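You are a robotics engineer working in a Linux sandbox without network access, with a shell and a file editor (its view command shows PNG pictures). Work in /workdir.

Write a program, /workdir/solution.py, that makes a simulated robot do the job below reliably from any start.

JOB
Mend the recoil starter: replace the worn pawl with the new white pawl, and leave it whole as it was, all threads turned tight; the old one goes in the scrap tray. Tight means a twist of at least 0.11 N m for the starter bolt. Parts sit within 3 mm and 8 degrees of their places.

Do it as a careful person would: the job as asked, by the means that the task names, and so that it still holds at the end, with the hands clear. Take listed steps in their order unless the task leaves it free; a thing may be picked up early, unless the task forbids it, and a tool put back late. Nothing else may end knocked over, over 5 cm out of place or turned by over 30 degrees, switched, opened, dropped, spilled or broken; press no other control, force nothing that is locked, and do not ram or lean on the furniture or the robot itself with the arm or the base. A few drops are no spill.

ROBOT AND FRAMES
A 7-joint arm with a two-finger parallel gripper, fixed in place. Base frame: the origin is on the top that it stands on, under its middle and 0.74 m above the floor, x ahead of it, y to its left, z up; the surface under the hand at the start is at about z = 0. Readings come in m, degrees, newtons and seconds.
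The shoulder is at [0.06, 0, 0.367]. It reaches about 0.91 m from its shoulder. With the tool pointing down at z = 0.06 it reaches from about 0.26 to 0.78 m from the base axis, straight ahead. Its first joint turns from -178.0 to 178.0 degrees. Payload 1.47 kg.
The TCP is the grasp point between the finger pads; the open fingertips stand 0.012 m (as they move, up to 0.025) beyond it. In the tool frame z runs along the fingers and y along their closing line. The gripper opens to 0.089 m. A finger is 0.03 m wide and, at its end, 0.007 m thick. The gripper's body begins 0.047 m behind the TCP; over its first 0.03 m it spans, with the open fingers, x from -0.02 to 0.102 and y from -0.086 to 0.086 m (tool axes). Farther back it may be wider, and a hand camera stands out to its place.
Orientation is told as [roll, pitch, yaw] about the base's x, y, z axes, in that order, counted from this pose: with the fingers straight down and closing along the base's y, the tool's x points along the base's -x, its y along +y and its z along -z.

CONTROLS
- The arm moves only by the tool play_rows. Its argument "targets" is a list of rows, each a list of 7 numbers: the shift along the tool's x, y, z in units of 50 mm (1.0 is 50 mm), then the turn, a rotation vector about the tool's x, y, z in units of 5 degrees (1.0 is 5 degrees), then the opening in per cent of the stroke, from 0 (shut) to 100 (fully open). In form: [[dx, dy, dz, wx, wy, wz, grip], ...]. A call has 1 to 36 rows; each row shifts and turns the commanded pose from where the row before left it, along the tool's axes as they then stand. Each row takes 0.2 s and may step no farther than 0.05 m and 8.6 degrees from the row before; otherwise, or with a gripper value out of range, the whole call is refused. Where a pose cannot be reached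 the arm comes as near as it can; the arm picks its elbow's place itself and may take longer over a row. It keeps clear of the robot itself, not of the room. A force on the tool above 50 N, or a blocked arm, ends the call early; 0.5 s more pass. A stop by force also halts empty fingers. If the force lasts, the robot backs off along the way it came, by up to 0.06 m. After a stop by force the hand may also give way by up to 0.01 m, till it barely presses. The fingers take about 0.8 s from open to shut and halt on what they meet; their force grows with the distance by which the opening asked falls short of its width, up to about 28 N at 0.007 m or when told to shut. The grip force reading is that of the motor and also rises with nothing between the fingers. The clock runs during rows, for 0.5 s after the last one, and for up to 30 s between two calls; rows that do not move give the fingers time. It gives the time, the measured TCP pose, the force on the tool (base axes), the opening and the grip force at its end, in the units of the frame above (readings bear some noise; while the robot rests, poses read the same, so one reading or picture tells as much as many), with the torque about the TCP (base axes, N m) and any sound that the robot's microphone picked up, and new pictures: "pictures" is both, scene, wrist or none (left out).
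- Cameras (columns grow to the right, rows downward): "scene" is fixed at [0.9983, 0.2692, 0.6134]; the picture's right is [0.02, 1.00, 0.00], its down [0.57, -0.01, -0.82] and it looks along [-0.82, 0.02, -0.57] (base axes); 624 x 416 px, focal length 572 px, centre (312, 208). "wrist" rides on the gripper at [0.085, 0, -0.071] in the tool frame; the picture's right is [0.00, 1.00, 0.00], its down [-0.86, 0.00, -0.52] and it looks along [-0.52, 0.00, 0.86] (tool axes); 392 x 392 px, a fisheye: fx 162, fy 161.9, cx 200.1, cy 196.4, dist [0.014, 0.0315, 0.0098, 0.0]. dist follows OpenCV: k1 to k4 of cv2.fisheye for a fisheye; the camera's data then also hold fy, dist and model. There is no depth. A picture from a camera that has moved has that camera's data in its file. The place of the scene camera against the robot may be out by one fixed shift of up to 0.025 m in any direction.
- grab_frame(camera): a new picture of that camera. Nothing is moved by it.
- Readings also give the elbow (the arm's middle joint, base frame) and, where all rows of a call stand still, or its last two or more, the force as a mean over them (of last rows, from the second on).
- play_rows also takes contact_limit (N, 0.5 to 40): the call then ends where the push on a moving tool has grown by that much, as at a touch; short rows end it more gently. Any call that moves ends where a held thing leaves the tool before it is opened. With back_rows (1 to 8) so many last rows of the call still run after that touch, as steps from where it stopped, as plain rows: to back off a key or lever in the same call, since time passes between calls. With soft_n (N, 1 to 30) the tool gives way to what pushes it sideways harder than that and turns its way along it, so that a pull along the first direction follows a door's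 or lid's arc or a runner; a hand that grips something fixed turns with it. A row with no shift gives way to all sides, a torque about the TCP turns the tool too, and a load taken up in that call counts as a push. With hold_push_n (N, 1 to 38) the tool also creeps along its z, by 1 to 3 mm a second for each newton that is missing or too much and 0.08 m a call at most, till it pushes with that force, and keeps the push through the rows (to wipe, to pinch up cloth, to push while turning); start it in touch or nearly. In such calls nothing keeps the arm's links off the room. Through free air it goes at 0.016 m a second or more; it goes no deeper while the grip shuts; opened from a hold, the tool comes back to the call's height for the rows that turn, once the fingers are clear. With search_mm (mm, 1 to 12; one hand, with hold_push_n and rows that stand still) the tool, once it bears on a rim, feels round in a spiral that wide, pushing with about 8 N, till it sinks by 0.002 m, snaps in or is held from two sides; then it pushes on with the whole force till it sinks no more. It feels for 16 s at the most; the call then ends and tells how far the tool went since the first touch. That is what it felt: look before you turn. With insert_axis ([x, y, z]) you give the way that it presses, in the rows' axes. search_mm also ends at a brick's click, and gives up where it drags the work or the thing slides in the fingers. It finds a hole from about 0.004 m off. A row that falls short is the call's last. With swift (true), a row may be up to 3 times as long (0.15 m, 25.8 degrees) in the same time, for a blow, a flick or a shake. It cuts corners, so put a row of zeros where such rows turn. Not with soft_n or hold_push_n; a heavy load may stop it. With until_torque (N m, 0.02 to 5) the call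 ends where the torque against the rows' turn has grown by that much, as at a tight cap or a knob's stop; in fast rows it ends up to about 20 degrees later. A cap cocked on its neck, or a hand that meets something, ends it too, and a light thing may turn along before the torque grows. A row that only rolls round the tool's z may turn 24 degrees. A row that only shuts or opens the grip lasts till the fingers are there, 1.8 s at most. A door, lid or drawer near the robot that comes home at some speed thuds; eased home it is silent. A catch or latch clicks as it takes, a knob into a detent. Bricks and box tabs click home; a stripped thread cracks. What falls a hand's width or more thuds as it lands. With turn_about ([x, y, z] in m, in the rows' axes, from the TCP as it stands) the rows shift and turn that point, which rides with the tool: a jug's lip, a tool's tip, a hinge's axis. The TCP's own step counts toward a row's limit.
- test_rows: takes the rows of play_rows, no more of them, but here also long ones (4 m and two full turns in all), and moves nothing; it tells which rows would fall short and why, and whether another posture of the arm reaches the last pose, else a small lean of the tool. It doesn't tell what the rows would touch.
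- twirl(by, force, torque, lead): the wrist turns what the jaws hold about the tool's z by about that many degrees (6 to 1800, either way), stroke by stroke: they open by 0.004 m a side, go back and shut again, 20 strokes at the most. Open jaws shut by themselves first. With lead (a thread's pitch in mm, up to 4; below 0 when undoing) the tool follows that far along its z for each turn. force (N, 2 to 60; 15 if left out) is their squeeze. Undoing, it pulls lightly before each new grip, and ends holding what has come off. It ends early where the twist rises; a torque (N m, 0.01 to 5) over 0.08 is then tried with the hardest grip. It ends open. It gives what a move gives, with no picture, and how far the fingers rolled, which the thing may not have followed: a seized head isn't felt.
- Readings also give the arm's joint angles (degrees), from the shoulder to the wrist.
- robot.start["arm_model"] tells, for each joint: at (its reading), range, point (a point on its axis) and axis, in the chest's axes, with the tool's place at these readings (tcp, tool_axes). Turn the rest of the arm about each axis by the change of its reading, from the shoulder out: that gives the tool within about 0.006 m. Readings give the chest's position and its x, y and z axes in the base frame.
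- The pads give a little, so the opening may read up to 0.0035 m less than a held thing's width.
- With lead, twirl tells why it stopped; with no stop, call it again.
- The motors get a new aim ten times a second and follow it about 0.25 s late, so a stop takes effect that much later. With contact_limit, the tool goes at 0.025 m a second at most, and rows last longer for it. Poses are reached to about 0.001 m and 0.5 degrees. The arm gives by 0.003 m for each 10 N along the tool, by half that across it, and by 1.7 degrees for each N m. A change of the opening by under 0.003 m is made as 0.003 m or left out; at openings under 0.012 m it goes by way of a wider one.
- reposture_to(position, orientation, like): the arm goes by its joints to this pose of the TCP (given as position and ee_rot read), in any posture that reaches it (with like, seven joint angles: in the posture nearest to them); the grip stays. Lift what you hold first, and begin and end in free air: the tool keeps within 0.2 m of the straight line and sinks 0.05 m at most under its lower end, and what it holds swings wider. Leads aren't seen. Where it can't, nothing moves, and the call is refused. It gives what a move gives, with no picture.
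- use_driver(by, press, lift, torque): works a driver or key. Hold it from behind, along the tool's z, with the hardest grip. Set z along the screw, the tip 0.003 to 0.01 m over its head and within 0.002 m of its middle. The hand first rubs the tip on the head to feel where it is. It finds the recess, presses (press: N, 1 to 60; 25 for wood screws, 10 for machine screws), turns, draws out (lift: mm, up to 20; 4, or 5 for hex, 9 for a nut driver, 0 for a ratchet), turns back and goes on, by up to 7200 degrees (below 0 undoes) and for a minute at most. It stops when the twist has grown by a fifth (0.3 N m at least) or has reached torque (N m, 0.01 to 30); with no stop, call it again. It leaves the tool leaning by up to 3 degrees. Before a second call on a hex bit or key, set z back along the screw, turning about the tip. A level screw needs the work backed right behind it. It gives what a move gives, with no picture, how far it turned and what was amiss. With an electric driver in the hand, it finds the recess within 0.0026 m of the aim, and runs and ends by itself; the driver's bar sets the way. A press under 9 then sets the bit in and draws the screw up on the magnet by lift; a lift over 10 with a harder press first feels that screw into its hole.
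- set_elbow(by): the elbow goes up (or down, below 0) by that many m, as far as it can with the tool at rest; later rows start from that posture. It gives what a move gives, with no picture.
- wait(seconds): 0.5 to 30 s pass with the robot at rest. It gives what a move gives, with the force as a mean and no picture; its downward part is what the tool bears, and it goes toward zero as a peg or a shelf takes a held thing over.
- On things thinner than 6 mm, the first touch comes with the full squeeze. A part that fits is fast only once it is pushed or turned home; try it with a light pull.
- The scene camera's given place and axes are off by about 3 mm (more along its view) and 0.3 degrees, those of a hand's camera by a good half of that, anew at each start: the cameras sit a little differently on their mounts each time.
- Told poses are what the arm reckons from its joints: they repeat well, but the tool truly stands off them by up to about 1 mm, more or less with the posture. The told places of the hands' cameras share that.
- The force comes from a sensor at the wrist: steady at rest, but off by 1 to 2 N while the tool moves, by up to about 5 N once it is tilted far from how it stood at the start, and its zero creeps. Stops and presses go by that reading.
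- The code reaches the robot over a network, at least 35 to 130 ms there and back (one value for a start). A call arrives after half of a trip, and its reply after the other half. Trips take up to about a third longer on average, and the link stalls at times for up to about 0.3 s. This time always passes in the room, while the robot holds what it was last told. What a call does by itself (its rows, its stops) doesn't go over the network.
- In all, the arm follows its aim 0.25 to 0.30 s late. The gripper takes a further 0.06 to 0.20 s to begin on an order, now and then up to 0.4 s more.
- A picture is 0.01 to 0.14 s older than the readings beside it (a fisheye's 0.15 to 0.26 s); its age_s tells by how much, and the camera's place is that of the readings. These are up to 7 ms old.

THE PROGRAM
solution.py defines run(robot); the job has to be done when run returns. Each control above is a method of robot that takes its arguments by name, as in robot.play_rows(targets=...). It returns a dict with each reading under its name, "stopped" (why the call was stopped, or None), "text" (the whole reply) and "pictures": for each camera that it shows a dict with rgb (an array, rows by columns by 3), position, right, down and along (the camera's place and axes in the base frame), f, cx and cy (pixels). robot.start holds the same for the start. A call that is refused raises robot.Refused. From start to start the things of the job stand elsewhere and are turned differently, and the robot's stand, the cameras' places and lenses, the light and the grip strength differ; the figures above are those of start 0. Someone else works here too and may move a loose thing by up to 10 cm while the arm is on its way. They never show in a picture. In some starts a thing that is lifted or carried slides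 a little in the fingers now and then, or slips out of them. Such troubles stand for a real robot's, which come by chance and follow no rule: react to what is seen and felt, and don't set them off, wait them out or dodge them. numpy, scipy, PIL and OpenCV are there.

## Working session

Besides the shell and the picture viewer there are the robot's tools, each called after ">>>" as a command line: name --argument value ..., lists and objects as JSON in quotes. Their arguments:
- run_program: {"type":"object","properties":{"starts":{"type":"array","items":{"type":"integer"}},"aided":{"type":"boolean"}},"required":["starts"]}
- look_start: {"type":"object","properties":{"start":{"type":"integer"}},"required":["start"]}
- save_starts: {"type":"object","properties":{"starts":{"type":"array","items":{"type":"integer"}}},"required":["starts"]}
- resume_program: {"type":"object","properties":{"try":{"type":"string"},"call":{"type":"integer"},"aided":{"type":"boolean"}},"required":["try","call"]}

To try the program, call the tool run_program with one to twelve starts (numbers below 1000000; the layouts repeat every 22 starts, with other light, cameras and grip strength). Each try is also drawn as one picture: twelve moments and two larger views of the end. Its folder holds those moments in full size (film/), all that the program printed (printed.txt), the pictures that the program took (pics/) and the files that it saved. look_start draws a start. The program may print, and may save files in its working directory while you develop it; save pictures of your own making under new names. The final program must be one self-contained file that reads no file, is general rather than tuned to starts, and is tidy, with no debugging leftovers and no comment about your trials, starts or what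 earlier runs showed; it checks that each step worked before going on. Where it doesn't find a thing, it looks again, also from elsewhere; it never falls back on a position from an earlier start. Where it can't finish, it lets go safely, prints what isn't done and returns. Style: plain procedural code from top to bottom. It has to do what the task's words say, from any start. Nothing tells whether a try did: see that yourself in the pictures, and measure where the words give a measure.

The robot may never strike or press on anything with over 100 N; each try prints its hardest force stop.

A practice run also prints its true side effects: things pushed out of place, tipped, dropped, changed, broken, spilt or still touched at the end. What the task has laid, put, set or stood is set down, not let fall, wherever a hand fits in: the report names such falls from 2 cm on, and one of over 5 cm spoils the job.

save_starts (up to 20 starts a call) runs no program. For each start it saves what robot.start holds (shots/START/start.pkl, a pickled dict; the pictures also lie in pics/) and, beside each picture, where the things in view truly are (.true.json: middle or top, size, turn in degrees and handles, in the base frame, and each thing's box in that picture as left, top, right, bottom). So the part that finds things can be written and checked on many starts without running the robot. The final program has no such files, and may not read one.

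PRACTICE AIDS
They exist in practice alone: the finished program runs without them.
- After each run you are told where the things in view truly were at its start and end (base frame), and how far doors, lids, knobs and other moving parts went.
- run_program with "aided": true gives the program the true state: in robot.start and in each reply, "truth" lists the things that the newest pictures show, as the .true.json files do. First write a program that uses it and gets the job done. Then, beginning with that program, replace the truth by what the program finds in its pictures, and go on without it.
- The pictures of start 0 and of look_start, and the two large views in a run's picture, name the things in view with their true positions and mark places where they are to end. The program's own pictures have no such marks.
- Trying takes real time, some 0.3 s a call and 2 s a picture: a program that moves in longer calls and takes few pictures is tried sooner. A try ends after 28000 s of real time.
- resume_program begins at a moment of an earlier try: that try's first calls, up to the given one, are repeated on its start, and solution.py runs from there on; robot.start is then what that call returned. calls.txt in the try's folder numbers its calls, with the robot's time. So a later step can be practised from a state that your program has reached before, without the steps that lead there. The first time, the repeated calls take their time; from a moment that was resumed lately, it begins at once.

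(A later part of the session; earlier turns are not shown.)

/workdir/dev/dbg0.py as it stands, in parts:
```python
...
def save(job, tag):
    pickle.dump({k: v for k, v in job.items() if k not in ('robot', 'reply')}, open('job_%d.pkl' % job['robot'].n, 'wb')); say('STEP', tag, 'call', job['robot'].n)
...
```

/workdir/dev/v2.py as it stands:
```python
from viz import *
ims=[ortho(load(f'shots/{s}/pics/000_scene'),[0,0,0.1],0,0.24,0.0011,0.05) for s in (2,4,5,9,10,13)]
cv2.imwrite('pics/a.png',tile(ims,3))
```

>>> run_program --starts '[110,111,112,113,114,115,116,117,118,119,120]'

```text
start 110: the program ran to its end; ended at 732 s after 366 calls; force stops 0; side effects: none; picture: runs/064_start110/film.png
truly, at the start (base frame, m): recoil starter middle [0.244, 0.237, 0.031], turned 45.0 degrees; white pawl middle [0.332, 0.476, 0.011], turned 60.0 degrees; guide plate middle [0.238, 0.231, 0.051], turned 45.0 degrees; brake washer middle [0.238, 0.231, 0.059], turned 45.0 degrees; starter bolt middle [0.238, 0.231, 0.057], turned 45.0 degrees; scrap top [0.435, 0.513, 0.004], turned 36.0 degrees; starter leaflet middle [0.118, 0.5, 0.133], turned 38.0 degrees; scrap tray middle [0.435, 0.513, 0.015], turned 36.0 degrees; pawl block middle [0.492, 0.382, 0.008], turned 36.0 degrees
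truly, at the end (base frame, m): recoil starter middle [0.242, 0.236, 0.031], turned 46.0 degrees; white pawl middle [0.248, 0.259, 0.032], turned 45.0 degrees; guide plate middle [0.237, 0.23, 0.051], turned 45.0 degrees; brake washer middle [0.237, 0.23, 0.059], turned 45.0 degrees; starter bolt middle [0.237, 0.23, 0.057], turned 136.0 degrees; worn pawl middle [0.428, 0.518, 0.01], turned 45.0 degrees; scrap top [0.435, 0.513, 0.004], turned 36.0 degrees; starter leaflet middle [0.118, 0.5, 0.133], turned 38.0 degrees; pawl block middle [0.491, 0.381, 0.008], turned 35.0 degrees; scrap tray middle [0.435, 0.513, 0.015], turned 36.0 degrees
Trying again: the plate is not in the fingers
The bolt is tightened to 0.16 N m.
The starter is mended.

start 111: the program ran to its end; ended at 789 s after 394 calls; force stops 0; side effects: none; picture: runs/064_start111/film.png
truly, at the start (base frame, m): recoil starter middle [0.483, 0.21, 0.031], turned 112.0 degrees; white pawl middle [0.283, 0.196, 0.011], turned 94.0 degrees; guide plate middle [0.486, 0.203, 0.051], turned 112.0 degrees; brake washer middle [0.486, 0.203, 0.059], turned 112.0 degrees; starter bolt middle [0.486, 0.203, 0.057], turned 112.0 degrees; scrap top [0.211, 0.287, 0.004], turned -28.0 degrees; starter leaflet middle [0.471, -0.056, 0.133], turned 175.0 degrees; scrap tray middle [0.211, 0.287, 0.015], turned -28.0 degrees
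truly, at the end (base frame, m): recoil starter middle [0.481, 0.211, 0.031], turned 111.0 degrees; white pawl middle [0.505, 0.181, 0.032], turned -69.0 degrees; white pawl middle [0.462, 0.227, 0.032], turned 112.0 degrees; guide plate middle [0.484, 0.204, 0.051], turned 111.0 degrees; brake washer middle [0.484, 0.204, 0.059], turned 111.0 degrees; starter bolt middle [0.484, 0.204, 0.057], turned -130.0 degrees; worn pawl middle [0.212, 0.286, 0.011], turned -131.0 degrees; scrap top [0.211, 0.287, 0.004], turned -28.0 degrees; starter leaflet middle [0.471, -0.056, 0.133], turned 175.0 degrees; scrap tray middle [0.211, 0.287, 0.015], turned -28.0 degrees; length of timber middle [0.765, -0.053, 0.019], turned -96.0 degrees; pawl block middle [0.08, 0.278, 0.008], turned 177.0 degrees
Trying again: the pawl is not in the fingers
The bolt is tightened to 0.18 N m.
The starter is mended.

start 112: the program ran to its end; ended at 704 s after 340 calls; force stops 0; side effects: none; picture: runs/064_start112/film.png
truly, at the start (base frame, m): recoil starter middle [0.305, 0.154, 0.031], turned -7.0 degrees; white pawl middle [0.589, 0.101, 0.011], turned 150.0 degrees; guide plate middle [0.297, 0.156, 0.051], turned -7.0 degrees; brake washer middle [0.297, 0.156, 0.059], turned -7.0 degrees; starter bolt middle [0.297, 0.156, 0.057], turned -7.0 degrees; worn pawl middle [0.328, 0.164, 0.032], turned -7.0 degrees; scrap top [0.598, 0.297, 0.004], turned 11.0 degrees; scrap tray middle [0.598, 0.297, 0.015], turned 11.0 degrees; pawl block middle [0.596, 0.154, 0.008], turned 11.0 degrees; starter leaflet middle [0.281, 0.461, 0.133], turned 27.0 degrees
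truly, at the end (base frame, m): recoil starter middle [0.305, 0.154, 0.031], turned -7.0 degrees; white pawl middle [0.328, 0.163, 0.032], turned -8.0 degrees; guide plate middle [0.297, 0.155, 0.051], turned -7.0 degrees; brake washer middle [0.297, 0.155, 0.059], turned -8.0 degrees; starter bolt middle [0.297, 0.155, 0.057], turned 117.0 degrees; worn pawl middle [0.599, 0.298, 0.011], turned -59.0 degrees; scrap top [0.598, 0.297, 0.004], turned 11.0 degrees; starter leaflet middle [0.281, 0.461, 0.133], turned 27.0 degrees; pawl block middle [0.596, 0.155, 0.008], turned 11.0 degrees; scrap tray middle [0.598, 0.297, 0.015], turned 11.0 degrees
Trying again: the plate is not in the fingers
The bolt is tightened to 0.16 N m.
The starter is mended.

start 113: the program ran to its end; ended at 655 s after 313 calls; force stops 0; side effects: none; picture: runs/064_start113/film.png
truly, at the start (base frame, m): recoil starter middle [0.409, 0.254, 0.031], turned 164.0 degrees; white pawl middle [0.37, 0.124, 0.011], turned 69.0 degrees; guide plate middle [0.417, 0.251, 0.051], turned 164.0 degrees; brake washer middle [0.417, 0.251, 0.059], turned 164.0 degrees; starter bolt middle [0.417, 0.251, 0.057], turned 164.0 degrees; worn pawl middle [0.386, 0.248, 0.032], turned 164.0 degrees; scrap top [0.182, 0.207, 0.004], turned 88.0 degrees; scrap tray middle [0.182, 0.207, 0.015], turned 88.0 degrees
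truly, at the end (base frame, m): recoil starter middle [0.408, 0.254, 0.031], turned 163.0 degrees; white pawl middle [0.447, 0.254, 0.032], turned -17.0 degrees; white pawl middle [0.384, 0.248, 0.032], turned 163.0 degrees; guide plate middle [0.415, 0.251, 0.051], turned 163.0 degrees; brake washer middle [0.416, 0.252, 0.059], turned 163.0 degrees; starter bolt middle [0.415, 0.251, 0.057], turned -61.0 degrees; worn pawl middle [0.18, 0.197, 0.01], turned -159.0 degrees; scrap top [0.182, 0.207, 0.004], turned 88.0 degrees; scrap tray middle [0.182, 0.207, 0.015], turned 88.0 degrees; pawl block middle [0.077, 0.26, 0.008], turned 177.0 degrees; starter leaflet middle [0.39, -0.128, 0.133], turned 160.0 degrees
The bolt is tightened to 0.17 N m.
The starter is mended.

start 114: the program ran to its end; ended at 640 s after 308 calls; force stops 0; side effects: none; picture: runs/064_start114/film.png
truly, at the start (base frame, m): recoil starter middle [0.284, 0.329, 0.031], turned 41.0 degrees; white pawl middle [0.428, 0.234, 0.011], turned 147.0 degrees; guide plate middle [0.278, 0.324, 0.051], turned 41.0 degrees; brake washer middle [0.278, 0.324, 0.059], turned 41.0 degrees; starter bolt middle [0.278, 0.324, 0.057], turned 41.0 degrees; scrap top [0.456, 0.523, 0.004], turned 34.0 degrees; starter leaflet middle [0.007, 0.518, 0.133], turned 36.0 degrees
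truly, at the end (base frame, m): recoil starter middle [0.284, 0.331, 0.031], turned 41.0 degrees; white pawl middle [0.292, 0.353, 0.032], turned 42.0 degrees; guide plate middle [0.278, 0.326, 0.051], turned 41.0 degrees; brake washer middle [0.277, 0.326, 0.059], turned 40.0 degrees; starter bolt middle [0.277, 0.325, 0.057], turned 139.0 degrees; worn pawl middle [0.445, 0.533, 0.01], turned 47.0 degrees; scrap top [0.456, 0.523, 0.004], turned 34.0 degrees; pawl block middle [0.509, 0.391, 0.008], turned 34.0 degrees; scrap tray middle [0.456, 0.523, 0.015], turned 34.0 degrees; starter leaflet middle [0.007, 0.518, 0.133], turned 36.0 degrees
The bolt is tightened to 0.16 N m.
The starter is mended.

start 115: the program ran to its end; ended at 660 s after 322 calls; force stops 0; side effects: none; picture: runs/064_start115/film.png
truly, at the start (base frame, m): recoil starter middle [0.232, 0.251, 0.031], turned 1.0 degrees; white pawl middle [0.371, 0.406, 0.011], turned -60.0 degrees; guide plate middle [0.224, 0.251, 0.051], turned 1.0 degrees; brake washer middle [0.224, 0.251, 0.059], turned 1.0 degrees; starter bolt middle [0.224, 0.251, 0.057], turned 1.0 degrees; worn pawl middle [0.253, 0.263, 0.032], turned 1.0 degrees; scrap top [0.437, 0.547, 0.004], turned 35.0 degrees; pawl block middle [0.493, 0.416, 0.008], turned 35.0 degrees; scrap tray middle [0.437, 0.547, 0.015], turned 35.0 degrees
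truly, at the end (base frame, m): recoil starter middle [0.234, 0.25, 0.031], turned 4.0 degrees; white pawl middle [0.254, 0.264, 0.032], turned 4.0 degrees; guide plate middle [0.226, 0.25, 0.051], turned 4.0 degrees; brake washer middle [0.225, 0.249, 0.059], turned 4.0 degrees; starter bolt middle [0.226, 0.25, 0.057], turned 142.0 degrees; worn pawl middle [0.438, 0.549, 0.011], turned -47.0 degrees; scrap top [0.437, 0.547, 0.004], turned 35.0 degrees; pawl block middle [0.494, 0.416, 0.008], turned 36.0 degrees; starter leaflet middle [0.123, 0.612, 0.133], turned 35.0 degrees; scrap tray middle [0.437, 0.547, 0.015], turned 35.0 degrees
The bolt is tightened to 0.16 N m.
The starter is mended.

start 116: the program ran to its end; ended at 666 s after 310 calls; force stops 0; side effects: none; picture: runs/064_start116/film.png
truly, at the start (base frame, m): recoil starter middle [0.295, 0.364, 0.031], turned -8.0 degrees; white pawl middle [0.602, 0.495, 0.011], turned 87.0 degrees; guide plate middle [0.287, 0.366, 0.051], turned -8.0 degrees; brake washer middle [0.287, 0.366, 0.059], turned -8.0 degrees; starter bolt middle [0.287, 0.366, 0.057], turned -8.0 degrees; scrap top [0.445, 0.586, 0.004], turned 37.0 degrees; starter leaflet middle [0.007, 0.49, 0.133], turned 32.0 degrees
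truly, at the end (base frame, m): recoil starter middle [0.295, 0.366, 0.031], turned -8.0 degrees; white pawl middle [0.318, 0.375, 0.032], turned -9.0 degrees; guide plate middle [0.287, 0.368, 0.051], turned -9.0 degrees; brake washer middle [0.287, 0.367, 0.059], turned -9.0 degrees; starter bolt middle [0.287, 0.367, 0.057], turned 82.0 degrees; worn pawl middle [0.447, 0.585, 0.011], turned -136.0 degrees; scrap top [0.445, 0.586, 0.004], turned 37.0 degrees; pawl block middle [0.504, 0.456, 0.008], turned 36.0 degrees; scrap tray middle [0.445, 0.586, 0.015], turned 37.0 degrees; starter leaflet middle [0.007, 0.49, 0.133], turned 32.0 degrees
The bolt is tightened to 0.18 N m.
The starter is mended.

start 117: the program ran to its end; ended at 728 s after 361 calls; force stops 0; side effects: none; picture: runs/064_start117/film.png
truly, at the start (base frame, m): recoil starter middle [0.377, 0.257, 0.031], turned 35.0 degrees; white pawl middle [0.576, 0.325, 0.011], turned 83.0 degrees; guide plate middle [0.371, 0.252, 0.051], turned 35.0 degrees; brake washer middle [0.371, 0.252, 0.059], turned 35.0 degrees; starter bolt middle [0.371, 0.252, 0.057], turned 35.0 degrees; worn pawl middle [0.387, 0.279, 0.032], turned 35.0 degrees; scrap top [0.497, 0.511, 0.004], turned 31.0 degrees; starter leaflet middle [0.038, 0.533, 0.133], turned 23.0 degrees
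truly, at the end (base frame, m): recoil starter middle [0.378, 0.258, 0.031], turned 35.0 degrees; white pawl middle [0.388, 0.279, 0.032], turned 35.0 degrees; guide plate middle [0.371, 0.253, 0.051], turned 35.0 degrees; brake washer middle [0.372, 0.253, 0.059], turned 34.0 degrees; starter bolt middle [0.371, 0.253, 0.057], turned 121.0 degrees; worn pawl middle [0.499, 0.513, 0.011], turned -39.0 degrees; scrap top [0.497, 0.511, 0.004], turned 31.0 degrees; pawl block middle [0.543, 0.375, 0.008], turned 31.0 degrees; scrap tray middle [0.497, 0.511, 0.015], turned 31.0 degrees; starter leaflet middle [0.038, 0.533, 0.133], turned 23.0 degrees
The bolt is tightened to 0.18 N m.
The starter is mended.

start 118: the program ran to its end; ended at 693 s after 344 calls; force stops 0; side effects: none; picture: runs/064_start118/film.png
truly, at the start (base frame, m): recoil starter middle [0.302, 0.331, 0.031], turned 31.0 degrees; white pawl middle [0.276, 0.302, 0.032], turned -149.0 degrees; white pawl middle [0.547, 0.359, 0.011], turned -172.0 degrees; guide plate middle [0.295, 0.327, 0.051], turned 31.0 degrees; brake washer middle [0.295, 0.327, 0.059], turned 31.0 degrees; starter bolt middle [0.295, 0.327, 0.057], turned 31.0 degrees; scrap top [0.43, 0.542, 0.004], turned 37.0 degrees; pawl block middle [0.491, 0.413, 0.008], turned 37.0 degrees
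truly, at the end (base frame, m): recoil starter middle [0.302, 0.332, 0.031], turned 31.0 degrees; white pawl middle [0.313, 0.353, 0.032], turned 32.0 degrees; guide plate middle [0.294, 0.329, 0.051], turned 29.0 degrees; brake washer middle [0.295, 0.329, 0.059], turned 30.0 degrees; starter bolt middle [0.295, 0.328, 0.057], turned 137.0 degrees; worn pawl middle [0.418, 0.551, 0.01], turned 49.0 degrees; scrap top [0.43, 0.542, 0.004], turned 37.0 degrees; pawl block middle [0.491, 0.413, 0.008], turned 37.0 degrees; scrap tray middle [0.43, 0.542, 0.015], turned 37.0 degrees; starter leaflet middle [-0.017, 0.468, 0.133], turned 26.0 degrees
Trying again: the plate is not in the fingers
The bolt is tightened to 0.18 N m.
The starter is mended.

start 119: the program ran to its end; ended at 677 s after 307 calls; force stops 0; side effects: none; picture: runs/064_start119/film.png
truly, at the start (base frame, m): recoil starter middle [0.028, -0.239, 0.031], turned -97.0 degrees; white pawl middle [0.099, -0.68, 0.011], turned 111.0 degrees; guide plate middle [0.029, -0.231, 0.051], turned -97.0 degrees; brake washer middle [0.029, -0.231, 0.059], turned -97.0 degrees; starter bolt middle [0.029, -0.231, 0.057], turned -97.0 degrees; worn pawl middle [0.037, -0.262, 0.032], turned -97.0 degrees; scrap top [0.1, -0.51, 0.004], turned 1.0 degrees; starter leaflet middle [0.333, -0.37, 0.133], turned -97.0 degrees; scrap tray middle [0.1, -0.51, 0.015], turned 1.0 degrees; pawl block middle [0.016, -0.615, 0.008], turned -91.0 degrees
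truly, at the end (base frame, m): recoil starter middle [0.027, -0.239, 0.031], turned -96.0 degrees; white pawl middle [0.037, -0.261, 0.032], turned -96.0 degrees; guide plate middle [0.029, -0.231, 0.051], turned -96.0 degrees; brake washer middle [0.028, -0.231, 0.059], turned -97.0 degrees; starter bolt middle [0.028, -0.231, 0.057], turned 44.0 degrees; worn pawl middle [0.098, -0.508, 0.011], turned 4.0 degrees; scrap top [0.1, -0.51, 0.004], turned 1.0 degrees; scrap tray middle [0.1, -0.51, 0.015], turned 1.0 degrees; starter leaflet middle [0.333, -0.37, 0.133], turned -97.0 degrees; pawl block middle [0.015, -0.615, 0.008], turned -91.0 degrees; length of timber middle [0.332, 0.078, 0.019], turned -4.0 degrees
The bolt is tightened to 0.21 N m.
The starter is mended.

start 120: the program ran to its end; ended at 676 s after 318 calls; force stops 0; side effects: none; picture: runs/064_start120/film.png
truly, at the start (base frame, m): recoil starter middle [0.13, -0.223, 0.031], turned -48.0 degrees; white pawl middle [0.514, -0.603, 0.011], turned 73.0 degrees; guide plate middle [0.125, -0.217, 0.051], turned -48.0 degrees; brake washer middle [0.125, -0.217, 0.059], turned -48.0 degrees; starter bolt middle [0.125, -0.217, 0.057], turned -48.0 degrees; worn pawl middle [0.153, -0.23, 0.032], turned -48.0 degrees; scrap top [0.372, -0.277, 0.004], turned 115.0 degrees; starter leaflet middle [0.591, -0.084, 0.133], turned -60.0 degrees; scrap tray middle [0.372, -0.277, 0.015], turned 115.0 degrees
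truly, at the end (base frame, m): recoil starter middle [0.129, -0.222, 0.031], turned -48.0 degrees; guide plate middle [0.123, -0.216, 0.051], turned -49.0 degrees; brake washer middle [0.123, -0.216, 0.059], turned -50.0 degrees; starter bolt middle [0.124, -0.216, 0.057], turned 67.0 degrees; worn pawl middle [0.37, -0.274, 0.011], turned 36.0 degrees; scrap top [0.372, -0.277, 0.004], turned 115.0 degrees; scrap tray middle [0.372, -0.277, 0.015], turned 115.0 degrees; pawl block middle [0.365, -0.521, 0.008], turned -59.0 degrees
The bolt is tightened to 0.21 N m.
The starter is mended.
```

```bash
cd /workdir && python3 dev/verify.py 064 2>&1 | tail -14 | cut -c1-170; cat dev/verify.py | head -30
```

```text
064 110 263 0.76 0.6mm -0.4deg | 0.76 0.5mm -0.3deg
064 111 262 0.62 0.7mm 0.2deg | 0.83 0.5mm 0.1deg
064 112 262 0.82 0.8mm -1.0deg | 0.65 0.4mm -0.5deg
064 113 235 0.66 0.4mm -1.0deg | 0.68 0.5mm -0.4deg
064 114 232 0.80 0.6mm 0.4deg | 0.81 0.5mm 0.0deg
064 115 230 0.67 0.7mm -1.3deg | 0.77 0.1mm -0.1deg
064 116 223 0.80 1.0mm -0.5deg | 0.72 0.2mm -0.2deg
064 117 255 0.70 0.4mm -0.6deg | 0.74 0.3mm -0.0deg
064 118 263 0.71 0.7mm -0.6deg | 0.74 0.3mm -0.1deg
064 119 227 0.71 0.2mm 0.4deg | 0.62 0.5mm -0.4deg
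064 120 231 0.74 0.1mm 1.5deg | 0.71 0.2mm -0.6deg
import sys,glob,json,numpy as np,cv2
from PIL import Image
sys.path.insert(0,'/workdir/keep')
import v2 as S
def load(f):
    p=json.load(open(f[:-4]+'.json')); p['rgb']=np.array(Image.open(f).convert('RGB'))
    raw=dict(p); p=S.remounted(p,np.zeros(6)); m=np.zeros(p['rgb'].shape[:2],np.uint8)
    cv2.circle(m,(200,196),187,1,-1); p['clear']=m; return p,np.array(raw['position'])
for d in sorted(sum([glob.glob('/workdir/runs/%s*/'%r) for r in sys.argv[1:]],[])):
    out='none'
    for f in sorted(glob.glob(d+'pics/*_wrist.png'),key=lambda s:-int(s.split('/')[-1].split('_')[0])):
        z=json.load(open(f[:-4]+'.json'))['position'][2]
        if not .18<z<.31: continue
        p,c=load(f); st,sh=S.best_fit([p],'starter',S.marks([p],'starter',np.r_[c[:2],0],.14)[:1])
        if st is None: continue
        st,sh=S.fit_shape([p],'starter',st,(0,1,2,3)); all3=[]
        if np.linalg.norm(st[:2]-c[:2])>.02: continue
        for turn in (0,120,240):
            res=[]
            for side in (0,180):
                job={'things':{'starter':st},'side':side+turn}; home=S.seat(job,'pawl')
                pose,share=S.fit_shape([p],'pawl',home,(0,1,3))
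                res.append((share,1000*np.linalg.norm(pose[:2]-home[:2]),S.wrap(pose[3]-home[3])))
            all3.append(res)
        res=max(all3,key=lambda res:min(r[0] for r in res))
        if min(r[0] for r in res)>.45:
            out=f.split('/')[-1][:3]+' '+' | '.join('%.2f %.1fmm %.1fdeg'%r for r in res); break
    print(d.split('/')[-2].replace('_start',' '),out)
```

>>> run_program --starts '[121,122,123,124,125,126,127,128,129,130,131]'

```text
start 121: the program ran to its end; ended at 704 s after 333 calls; force stops 0; side effects: none; picture: runs/065_start121/film.png
truly, at the start (base frame, m): recoil starter middle [0.367, 0.055, 0.031], turned -20.0 degrees; white pawl middle [0.739, 0.06, 0.011], turned -110.0 degrees; guide plate middle [0.359, 0.058, 0.051], turned -20.0 degrees; brake washer middle [0.359, 0.058, 0.059], turned -20.0 degrees; starter bolt middle [0.359, 0.058, 0.057], turned -20.0 degrees; scrap top [0.691, 0.17, 0.004], turned -1.0 degrees; starter leaflet middle [0.471, 0.413, 0.133], turned 0.0 degrees; scrap tray middle [0.691, 0.17, 0.015], turned -1.0 degrees
truly, at the end (base frame, m): recoil starter middle [0.366, 0.054, 0.031], turned -20.0 degrees; white pawl middle [0.39, 0.058, 0.032], turned -20.0 degrees; guide plate middle [0.359, 0.057, 0.051], turned -21.0 degrees; brake washer middle [0.359, 0.057, 0.059], turned -22.0 degrees; starter bolt middle [0.358, 0.057, 0.057], turned 93.0 degrees; worn pawl middle [0.692, 0.169, 0.011], turned -72.0 degrees; scrap top [0.691, 0.17, 0.004], turned -1.0 degrees; pawl block middle [0.659, 0.03, 0.008], turned -1.0 degrees; starter leaflet middle [0.471, 0.413, 0.133], turned 0.0 degrees; scrap tray middle [0.691, 0.17, 0.015], turned -1.0 degrees
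The bolt is tightened to 0.17 N m.
The starter is mended.

start 122: the program ran to its end; ended at 879 s after 414 calls; force stops 0; side effects: none; picture: runs/065_start122/film.png
truly, at the start (base frame, m): recoil starter middle [0.383, 0.119, 0.031], turned -14.0 degrees; white pawl middle [0.525, 0.012, 0.011], turned -130.0 degrees; guide plate middle [0.375, 0.121, 0.051], turned -14.0 degrees; brake washer middle [0.375, 0.121, 0.059], turned -14.0 degrees; starter bolt middle [0.375, 0.121, 0.057], turned -14.0 degrees; scrap top [0.671, 0.172, 0.004], turned -2.0 degrees; starter leaflet middle [0.334, 0.363, 0.133], turned -4.0 degrees; pawl block middle [0.636, 0.033, 0.008], turned -2.0 degrees; scrap tray middle [0.671, 0.172, 0.015], turned -2.0 degrees
truly, at the end (base frame, m): recoil starter middle [0.382, 0.119, 0.031], turned -15.0 degrees; white pawl middle [0.405, 0.125, 0.032], turned -14.0 degrees; guide plate middle [0.375, 0.121, 0.051], turned -15.0 degrees; brake washer middle [0.375, 0.122, 0.059], turned -15.0 degrees; starter bolt middle [0.374, 0.121, 0.057], turned 104.0 degrees; worn pawl middle [0.673, 0.172, 0.011], turned -72.0 degrees; scrap top [0.671, 0.172, 0.004], turned -2.0 degrees; starter leaflet middle [0.334, 0.363, 0.133], turned -4.0 degrees; pawl block middle [0.636, 0.033, 0.008], turned -2.0 degrees; scrap tray middle [0.671, 0.172, 0.015], turned -2.0 degrees
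Trying again: the pawl slipped from the fingers
Trying again: the washer is not in the fingers
The bolt is tightened to 0.16 N m.
The starter is mended.

start 123: the program ran to its end; ended at 842 s after 401 calls; force stops 2, the hardest at 50 N; side effects: none; picture: runs/065_start123/film.png
truly, at the start (base frame, m): recoil starter middle [0.329, -0.409, 0.031], turned 43.0 degrees; white pawl middle [0.31, -0.443, 0.032], turned -137.0 degrees; white pawl middle [0.2, 0.092, 0.011], turned 18.0 degrees; guide plate middle [0.323, -0.414, 0.051], turned 43.0 degrees; brake washer middle [0.323, -0.414, 0.059], turned 43.0 degrees; starter bolt middle [0.323, -0.414, 0.057], turned 43.0 degrees; scrap top [0.231, -0.138, 0.004], turned 163.0 degrees; scrap tray middle [0.231, -0.138, 0.015], turned 163.0 degrees; starter leaflet middle [0.022, -0.407, 0.133], turned 92.0 degrees; pawl block middle [0.256, 0.066, 0.008], turned 124.0 degrees
truly, at the end (base frame, m): recoil starter middle [0.33, -0.409, 0.031], turned 43.0 degrees; white pawl middle [0.31, -0.443, 0.032], turned -138.0 degrees; guide plate middle [0.324, -0.414, 0.051], turned 42.0 degrees; brake washer middle [0.324, -0.415, 0.059], turned 42.0 degrees; starter bolt middle [0.324, -0.414, 0.057], turned -92.0 degrees; worn pawl middle [0.223, -0.141, 0.01], turned 134.0 degrees; scrap top [0.231, -0.138, 0.004], turned 163.0 degrees; starter leaflet middle [0.022, -0.407, 0.133], turned 92.0 degrees; scrap tray middle [0.231, -0.138, 0.015], turned 163.0 degrees; length of timber middle [0.168, -0.747, 0.019], turned -169.0 degrees
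Trying again: the bolt slipped from the fingers
The bolt is tightened to 0.17 N m.
The starter is mended.

start 124: the program ran to its end; ended at 653 s after 312 calls; force stops 0; side effects: none; picture: runs/065_start124/film.png
truly, at the start (base frame, m): recoil starter middle [0.313, 0.152, 0.031], turned 84.0 degrees; white pawl middle [0.473, 0.03, 0.011], turned -176.0 degrees; guide plate middle [0.312, 0.144, 0.051], turned 84.0 degrees; brake washer middle [0.312, 0.144, 0.059], turned 84.0 degrees; starter bolt middle [0.312, 0.144, 0.057], turned 84.0 degrees; worn pawl middle [0.303, 0.174, 0.032], turned 84.0 degrees; scrap top [0.625, 0.277, 0.004], turned 8.0 degrees; starter leaflet middle [0.317, 0.483, 0.133], turned 10.0 degrees
truly, at the end (base frame, m): recoil starter middle [0.314, 0.152, 0.031], turned 82.0 degrees; guide plate middle [0.313, 0.145, 0.051], turned 81.0 degrees; brake washer middle [0.313, 0.145, 0.059], turned 80.0 degrees; starter bolt middle [0.313, 0.144, 0.057], turned 169.0 degrees; worn pawl middle [0.624, 0.27, 0.01], turned -169.0 degrees; scrap top [0.625, 0.277, 0.004], turned 8.0 degrees; pawl block middle [0.616, 0.134, 0.008], turned 9.0 degrees; starter leaflet middle [0.317, 0.483, 0.133], turned 10.0 degrees; scrap tray middle [0.625, 0.277, 0.015], turned 8.0 degrees
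The bolt is tightened to 0.22 N m.
The starter is mended.

start 125: the program ran to its end; ended at 608 s after 290 calls; force stops 0; side effects: none; picture: runs/065_start125/film.png
truly, at the start (base frame, m): recoil starter middle [0.334, 0.089, 0.031], turned 3.0 degrees; white pawl middle [0.498, -0.085, 0.006], turned 100.0 degrees; guide plate middle [0.326, 0.088, 0.051], turned 3.0 degrees; brake washer middle [0.326, 0.088, 0.059], turned 3.0 degrees; starter bolt middle [0.326, 0.088, 0.057], turned 3.0 degrees; scrap top [0.665, 0.133, 0.004], turned -5.0 degrees; pawl block middle [0.532, -0.056, 0.008], turned -13.0 degrees; scrap tray middle [0.665, 0.133, 0.015], turned -5.0 degrees
truly, at the end (base frame, m): recoil starter middle [0.335, 0.088, 0.031], turned 2.0 degrees; white pawl middle [0.355, 0.101, 0.032], turned 2.0 degrees; guide plate middle [0.327, 0.088, 0.051], turned 1.0 degrees; brake washer middle [0.327, 0.088, 0.059], turned 1.0 degrees; starter bolt middle [0.326, 0.088, 0.057], turned 99.0 degrees; worn pawl middle [0.667, 0.133, 0.011], turned -78.0 degrees; scrap top [0.665, 0.133, 0.004], turned -5.0 degrees; pawl block middle [0.531, -0.056, 0.008], turned -14.0 degrees; starter leaflet middle [0.314, 0.403, 0.133], turned 1.0 degrees; scrap tray middle [0.665, 0.133, 0.015], turned -5.0 degrees
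The bolt is tightened to 0.18 N m.
The starter is mended.

start 126: the program ran to its end; ended at 676 s after 325 calls; force stops 0; side effects: none; picture: runs/065_start126/film.png
truly, at the start (base frame, m): recoil starter middle [0.253, -0.161, 0.031], turned -80.0 degrees; white pawl middle [0.41, -0.34, 0.011], turned 152.0 degrees; guide plate middle [0.252, -0.153, 0.051], turned -80.0 degrees; brake washer middle [0.252, -0.153, 0.059], turned -80.0 degrees; starter bolt middle [0.252, -0.153, 0.057], turned -80.0 degrees; worn pawl middle [0.268, -0.179, 0.032], turned -80.0 degrees; scrap top [0.592, -0.328, 0.004], turned -45.0 degrees; starter leaflet middle [0.545, 0.039, 0.133], turned -53.0 degrees
truly, at the end (base frame, m): recoil starter middle [0.254, -0.161, 0.031], turned -82.0 degrees; white pawl middle [0.269, -0.18, 0.032], turned -83.0 degrees; guide plate middle [0.254, -0.153, 0.051], turned -82.0 degrees; brake washer middle [0.253, -0.153, 0.059], turned -83.0 degrees; starter bolt middle [0.253, -0.153, 0.057], turned 43.0 degrees; worn pawl middle [0.594, -0.329, 0.011], turned -119.0 degrees; scrap top [0.592, -0.328, 0.004], turned -45.0 degrees; starter leaflet middle [0.545, 0.039, 0.133], turned -53.0 degrees; pawl block middle [0.472, -0.407, 0.008], turned -45.0 degrees; scrap tray middle [0.592, -0.328, 0.015], turned -45.0 degrees
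The bolt is tightened to 0.18 N m.
The starter is mended.

start 127: the program ran to its end; ended at 2500 s after 1180 calls; force stops 0; side effects: st washer on the floor; picture: runs/065_start127/film.png
truly, at the start (base frame, m): recoil starter middle [0.302, 0.129, 0.031], turned 47.0 degrees; white pawl middle [0.286, 0.094, 0.032], turned -133.0 degrees; white pawl middle [0.519, -0.028, 0.011], turned -116.0 degrees; guide plate middle [0.297, 0.123, 0.051], turned 47.0 degrees; brake washer middle [0.297, 0.123, 0.059], turned 47.0 degrees; starter bolt middle [0.297, 0.123, 0.057], turned 47.0 degrees; scrap top [0.565, 0.129, 0.004], turned -86.0 degrees; scrap tray middle [0.565, 0.129, 0.015], turned -86.0 degrees; pawl block middle [0.656, 0.091, 0.008], turned 3.0 degrees
truly, at the end (base frame, m): recoil starter middle [0.302, 0.129, 0.031], turned 48.0 degrees; white pawl middle [0.307, 0.153, 0.032], turned 47.0 degrees; guide plate middle [0.297, 0.123, 0.051], turned 48.0 degrees; starter bolt middle [0.656, 0.079, 0.022], turned 39.0 degrees; worn pawl middle [0.567, 0.113, 0.01], turned -171.0 degrees; scrap top [0.565, 0.129, 0.004], turned -86.0 degrees; scrap tray middle [0.565, 0.129, 0.015], turned -86.0 degrees; pawl block middle [0.655, 0.091, 0.008], turned 3.0 degrees; starter leaflet middle [0.367, 0.453, 0.133], turned 4.0 degrees
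Trying again: the washer slipped from the fingers
Trying again: the washer is not to be seen
Trying again: the washer is not to be seen
Trying again: the washer is not to be seen
Trying again: the washer is not to be seen
Trying again: the washer is not to be seen
Trying again: the washer is not to be seen
Trying again: the washer is not to be seen
Trying again: the washer is not to be seen
Trying again: the washer is not to be seen
Not done: put the washer back, put the bolt in, tighten the bolt

start 128: the program ran to its end; ended at 967 s after 478 calls; force stops 0; side effects: none; picture: runs/065_start128/film.png
truly, at the start (base frame, m): recoil starter middle [0.371, 0.163, 0.031], turned 80.0 degrees; white pawl middle [0.376, 0.125, 0.032], turned -100.0 degrees; white pawl middle [0.572, 0.278, 0.011], turned 111.0 degrees; guide plate middle [0.369, 0.155, 0.051], turned 80.0 degrees; brake washer middle [0.369, 0.155, 0.059], turned 80.0 degrees; starter bolt middle [0.369, 0.155, 0.057], turned 80.0 degrees; scrap top [0.586, 0.341, 0.004], turned 14.0 degrees; starter leaflet middle [0.24, 0.505, 0.133], turned 19.0 degrees; scrap tray middle [0.586, 0.341, 0.015], turned 14.0 degrees; pawl block middle [0.592, 0.198, 0.008], turned 14.0 degrees
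truly, at the end (base frame, m): recoil starter middle [0.369, 0.171, 0.031], turned 88.0 degrees; white pawl middle [0.379, 0.134, 0.032], turned -93.0 degrees; guide plate middle [0.369, 0.163, 0.051], turned 87.0 degrees; brake washer middle [0.946, 0.306, 0.017], turned -157.0 degrees; starter bolt middle [0.595, 0.186, 0.022], turned 50.0 degrees; worn pawl middle [0.586, 0.339, 0.011], turned 125.0 degrees; scrap top [0.586, 0.341, 0.004], turned 14.0 degrees; starter leaflet middle [0.24, 0.505, 0.133], turned 19.0 degrees; length of timber middle [-0.161, 0.315, 0.019], turned 101.0 degrees
Trying again: the washer slipped from the fingers
Trying again: the washer is not in the fingers
Trying again: the washer is not in the fingers
Trying again: the fingers do not come down beside the washer
Trying again: the washer is not in the fingers
Trying again: the washer is not in the fingers
Trying again: the fingers do not come down beside the washer
Trying again: the fingers do not come down beside the washer
Trying again: the washer is not in the fingers
Trying again: the washer is not to be seen
Not done: put the washer back, put the bolt in, tighten the bolt

start 129: the program ran to its end; ended at 796 s after 363 calls; force stops 0; side effects: none; picture: runs/065_start129/film.png
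truly, at the start (base frame, m): recoil starter middle [0.251, -0.116, 0.031], turned -51.0 degrees; white pawl middle [0.106, -0.294, 0.011], turned -124.0 degrees; guide plate middle [0.246, -0.109, 0.051], turned -51.0 degrees; brake washer middle [0.246, -0.109, 0.059], turned -51.0 degrees; starter bolt middle [0.246, -0.109, 0.057], turned -51.0 degrees; worn pawl middle [0.273, -0.124, 0.032], turned -51.0 degrees; scrap top [0.419, -0.28, 0.004], turned -56.0 degrees; pawl block middle [0.286, -0.333, 0.008], turned -56.0 degrees; scrap tray middle [0.419, -0.28, 0.015], turned -56.0 degrees
truly, at the end (base frame, m): recoil starter middle [0.25, -0.116, 0.031], turned -51.0 degrees; white pawl middle [0.273, -0.124, 0.032], turned -52.0 degrees; guide plate middle [0.245, -0.109, 0.051], turned -51.0 degrees; brake washer middle [0.245, -0.11, 0.059], turned 103.0 degrees; starter bolt middle [0.245, -0.109, 0.057], turned 52.0 degrees; worn pawl middle [0.421, -0.282, 0.011], turned -127.0 degrees; scrap top [0.419, -0.28, 0.004], turned -56.0 degrees; starter leaflet middle [0.421, 0.041, 0.133], turned -56.0 degrees; pawl block middle [0.286, -0.333, 0.008], turned -56.0 degrees; scrap tray middle [0.419, -0.28, 0.015], turned -56.0 degrees
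Trying again: the washer slipped from the fingers
The bolt is tightened to 0.17 N m.
The starter is mended.

start 130: the program ran to its end; ended at 677 s after 313 calls; force stops 0; side effects: none; picture: runs/065_start130/film.png
truly, at the start (base frame, m): recoil starter middle [0.283, 0.202, 0.031], turned -34.0 degrees; white pawl middle [0.246, 0.213, 0.032], turned 146.0 degrees; white pawl middle [0.667, 0.177, 0.011], turned -110.0 degrees; guide plate middle [0.276, 0.207, 0.051], turned -34.0 degrees; brake washer middle [0.276, 0.207, 0.059], turned -34.0 degrees; starter bolt middle [0.276, 0.207, 0.057], turned -34.0 degrees; scrap top [0.627, 0.297, 0.004], turned 8.0 degrees; starter leaflet middle [0.186, 0.461, 0.133], turned 12.0 degrees; length of timber middle [-0.119, 0.35, 0.019], turned 95.0 degrees; scrap tray middle [0.627, 0.297, 0.015], turned 8.0 degrees
truly, at the end (base frame, m): recoil starter middle [0.283, 0.203, 0.031], turned -30.0 degrees; white pawl middle [0.307, 0.203, 0.032], turned -30.0 degrees; guide plate middle [0.276, 0.208, 0.051], turned -29.0 degrees; brake washer middle [0.276, 0.207, 0.059], turned -30.0 degrees; starter bolt middle [0.276, 0.207, 0.057], turned 54.0 degrees; worn pawl middle [0.628, 0.298, 0.011], turned -61.0 degrees; scrap top [0.627, 0.297, 0.004], turned 8.0 degrees; starter leaflet middle [0.186, 0.461, 0.133], turned 12.0 degrees; pawl block middle [0.617, 0.154, 0.008], turned 9.0 degrees; scrap tray middle [0.627, 0.297, 0.015], turned 8.0 degrees; length of timber middle [-0.119, 0.35, 0.019], turned 95.0 degrees
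The bolt is tightened to 0.17 N m.
The starter is mended.

start 131: the program ran to its end; ended at 709 s after 334 calls; force stops 0; side effects: none; picture: runs/065_start131/film.png
truly, at the start (base frame, m): recoil starter middle [0.228, -0.152, 0.031], turned -48.0 degrees; white pawl middle [0.259, -0.308, 0.011], turned 146.0 degrees; guide plate middle [0.223, -0.146, 0.051], turned -48.0 degrees; brake washer middle [0.223, -0.146, 0.059], turned -48.0 degrees; starter bolt middle [0.223, -0.146, 0.057], turned -48.0 degrees; worn pawl middle [0.251, -0.159, 0.032], turned -48.0 degrees; scrap top [0.456, -0.31, 0.004], turned -48.0 degrees; pawl block middle [0.332, -0.382, 0.008], turned -48.0 degrees; scrap tray middle [0.456, -0.31, 0.015], turned -48.0 degrees
truly, at the end (base frame, m): recoil starter middle [0.227, -0.151, 0.031], turned -50.0 degrees; white pawl middle [0.25, -0.16, 0.032], turned -51.0 degrees; guide plate middle [0.221, -0.145, 0.051], turned -50.0 degrees; brake washer middle [0.222, -0.145, 0.059], turned -51.0 degrees; starter bolt middle [0.221, -0.145, 0.057], turned 39.0 degrees; worn pawl middle [0.467, -0.3, 0.01], turned -45.0 degrees; scrap top [0.456, -0.31, 0.004], turned -48.0 degrees; starter leaflet middle [0.424, 0.034, 0.133], turned -60.0 degrees; pawl block middle [0.333, -0.382, 0.008], turned -47.0 degrees; scrap tray middle [0.456, -0.31, 0.015], turned -48.0 degrees
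Trying again: the pawl is not in the fingers
The bolt is tightened to 0.16 N m.
The starter is mended.
```

```bash
cd /workdir; cat > dev/strip.py <<'E'
import sys,glob
from PIL import Image, ImageDraw
d=glob.glob('/workdir/runs/%s'%sys.argv[1])[0]; lo,n=int(sys.argv[2]),int(sys.argv[3]); st=int(sys.argv[4]) if len(sys.argv)>4 else 1
f=sorted(glob.glob(d+'/pics/*wrist.png'), key=lambda s:int(s.split('/')[-1].split('_')[0]))
f=[x for x in f if int(x.split('/')[-1].split('_')[0])>=lo][::st][:n]
W=392; c=min(4,len(f)); im=Image.new('RGB',(W*c,W*((len(f)+c-1)//c)))
for i,k in enumerate(f):
    a=Image.open(k).convert('RGB'); ImageDraw.Draw(a).text((5,5),k.split('/')[-1],fill=(255,255,0)); im.paste(a,((i%c)*W,(i//c)*W))
im.save('/tmp/m.png')
E
for r in 127 128; do ls runs/065_start$r/pics | grep wrist.png | sort -n | sed 's/_wrist.png//' | sed -n '25,85p' | tr '\n' ' '; echo; done; python3 dev/strip.py 065_start128 262 8 2
```

```text
199 211 217 219 221 223 225 227 232 237 247 249 253 264 266 268 271 273 275 277 279 281 284 286 288 290 292 294 299 301 303 305 307 310 313 315 317 319 321 323 326 328 330 332 334 336 339 341 344 346 348 350 352 354 357 359 363 365 367 369 371 
166 178 189 191 194 198 209 212 223 230 232 234 236 238 240 245 250 261 263 267 278 280 282 284 286 289 292 302 304 306 309 319 321 323 326 328 336 338 340 342 353 355 357 359 370 372 374 376 385 387 389 391 399 402 404 406 416 418 420 423 425 
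```

View /tmp/m.png

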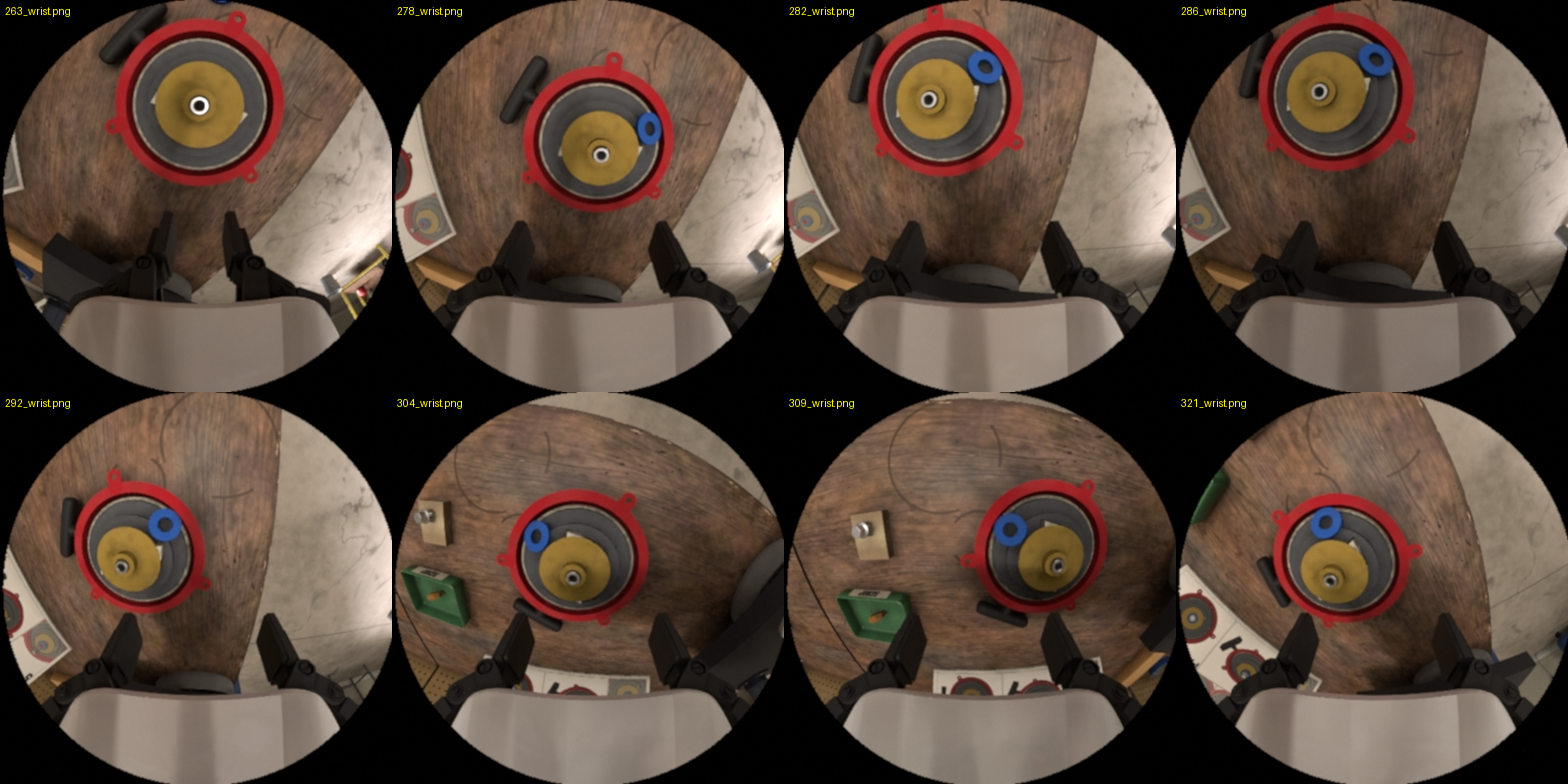

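```bash
cd /workdir && python3 dev/strip.py 065_start127 249 4 1; grep -n grab runs/065_start127/calls.txt | sed -n '38,41p' | tr '\n' ' '; echo; sed -n '219,236p' runs/065_start127/calls.txt | awk '{printf "%s:%s:%s  ", $1,$2,substr($4,1,4)}'; echo; grep grab runs/065_start128/calls.txt | sed -n '45,60p' | awk '{printf "%s ", $1}'; echo; sed -n '228,262p' runs/065_start128/calls.txt | awk '{printf "%s:%s:%s  ", $1,$2,substr($4,1,4)}'; grep -n "def guesses" -A24 src/p2_vision.py
```

```text
216:216 424.6 s grab_frame 226:226 444.1 s grab_frame 228:228 446.8 s grab_frame 230:230 449.0 s grab_frame 
219:434.3:play  220:435.4:play  221:437.5:play  222:438.5:play  223:440.5:play  224:442.0:play  225:444.1:play  226:444.1:grab  227:446.7:play  228:446.8:grab  229:448.8:play  230:449.0:grab  231:458.4:play  232:458.5:grab  233:460.3:play  234:460.4:grab  235:462.6:play  236:462.6:grab  
225 229 239 241 243 245 247 250 252 262 264 266 268 278 280 282 
228:462.7:play  229:462.8:grab  230:470.6:play  231:471.4:play  232:472.6:play  233:473.8:play  234:476.4:play  235:477.7:play  236:479.7:play  237:481.3:play  238:483.4:play  239:483.4:grab  240:485.3:play  241:485.4:grab  242:487.3:play  243:487.4:grab  244:496.1:play  245:496.2:grab  246:498.1:play  247:498.1:grab  248:500.0:play  249:501.3:repo  250:501.4:grab  251:509.7:play  252:509.8:grab  253:511.2:play  254:515.2:play  255:516.9:play  256:520.2:play  257:521.4:play  258:522.6:play  259:525.6:play  260:527.2:play  261:530.5:play  262:530.5:grab  374:def guesses(pictures, name, pose, fallen):
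375-    """The poses that a mark may stand for.  A fallen part may lie in more ways."""
376-    if name == "starter":
377-        return [np.r_[pose[:3], starter_turn(pictures, pose), 0]]
378-    if name == "bolt":
379-        lying = [pose + np.r_[0.006 * toward(heading) - 0.005 * fallen * UP, heading, 85] for heading in range(0, 360, 30)]
380-        return lying + [pose] * fallen
381-    if "pawl" in name:
382-        turns = [(flip, roll) for flip in (0, 180) for roll in (0, 90, 180, 270)]
383-    elif name in FACETS:
384-        turns = [(0, 0)] + [(heading, 20) for heading in range(0, 360, 60)] * fallen
385-    else:
386-        turns = [(flip, 0) for flip in range(0, ALIKE[name], 90)]
387-    return [pose + [0, 0, 0, heading, roll] for heading, roll in turns]
388-
389-
390-def best_fit(pictures, name, found, fallen=False):
391-    """The pose that fits best among those that the marks stand for, and its share."""
392-    def free(guess):
393-        tips_freely = name in FACETS or (name == "bolt" and not upright(guess))
394-        return range(4 + tips_freely) if fallen else FREE[name]
395-
396-    fits = [fit_shape(pictures, name, guess, free(guess)) for _, pose in found for guess in guesses(pictures, name, pose, fallen)]
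397-    return max(fits, key=lambda fit: fit[1], default=(None, 0.0))
```

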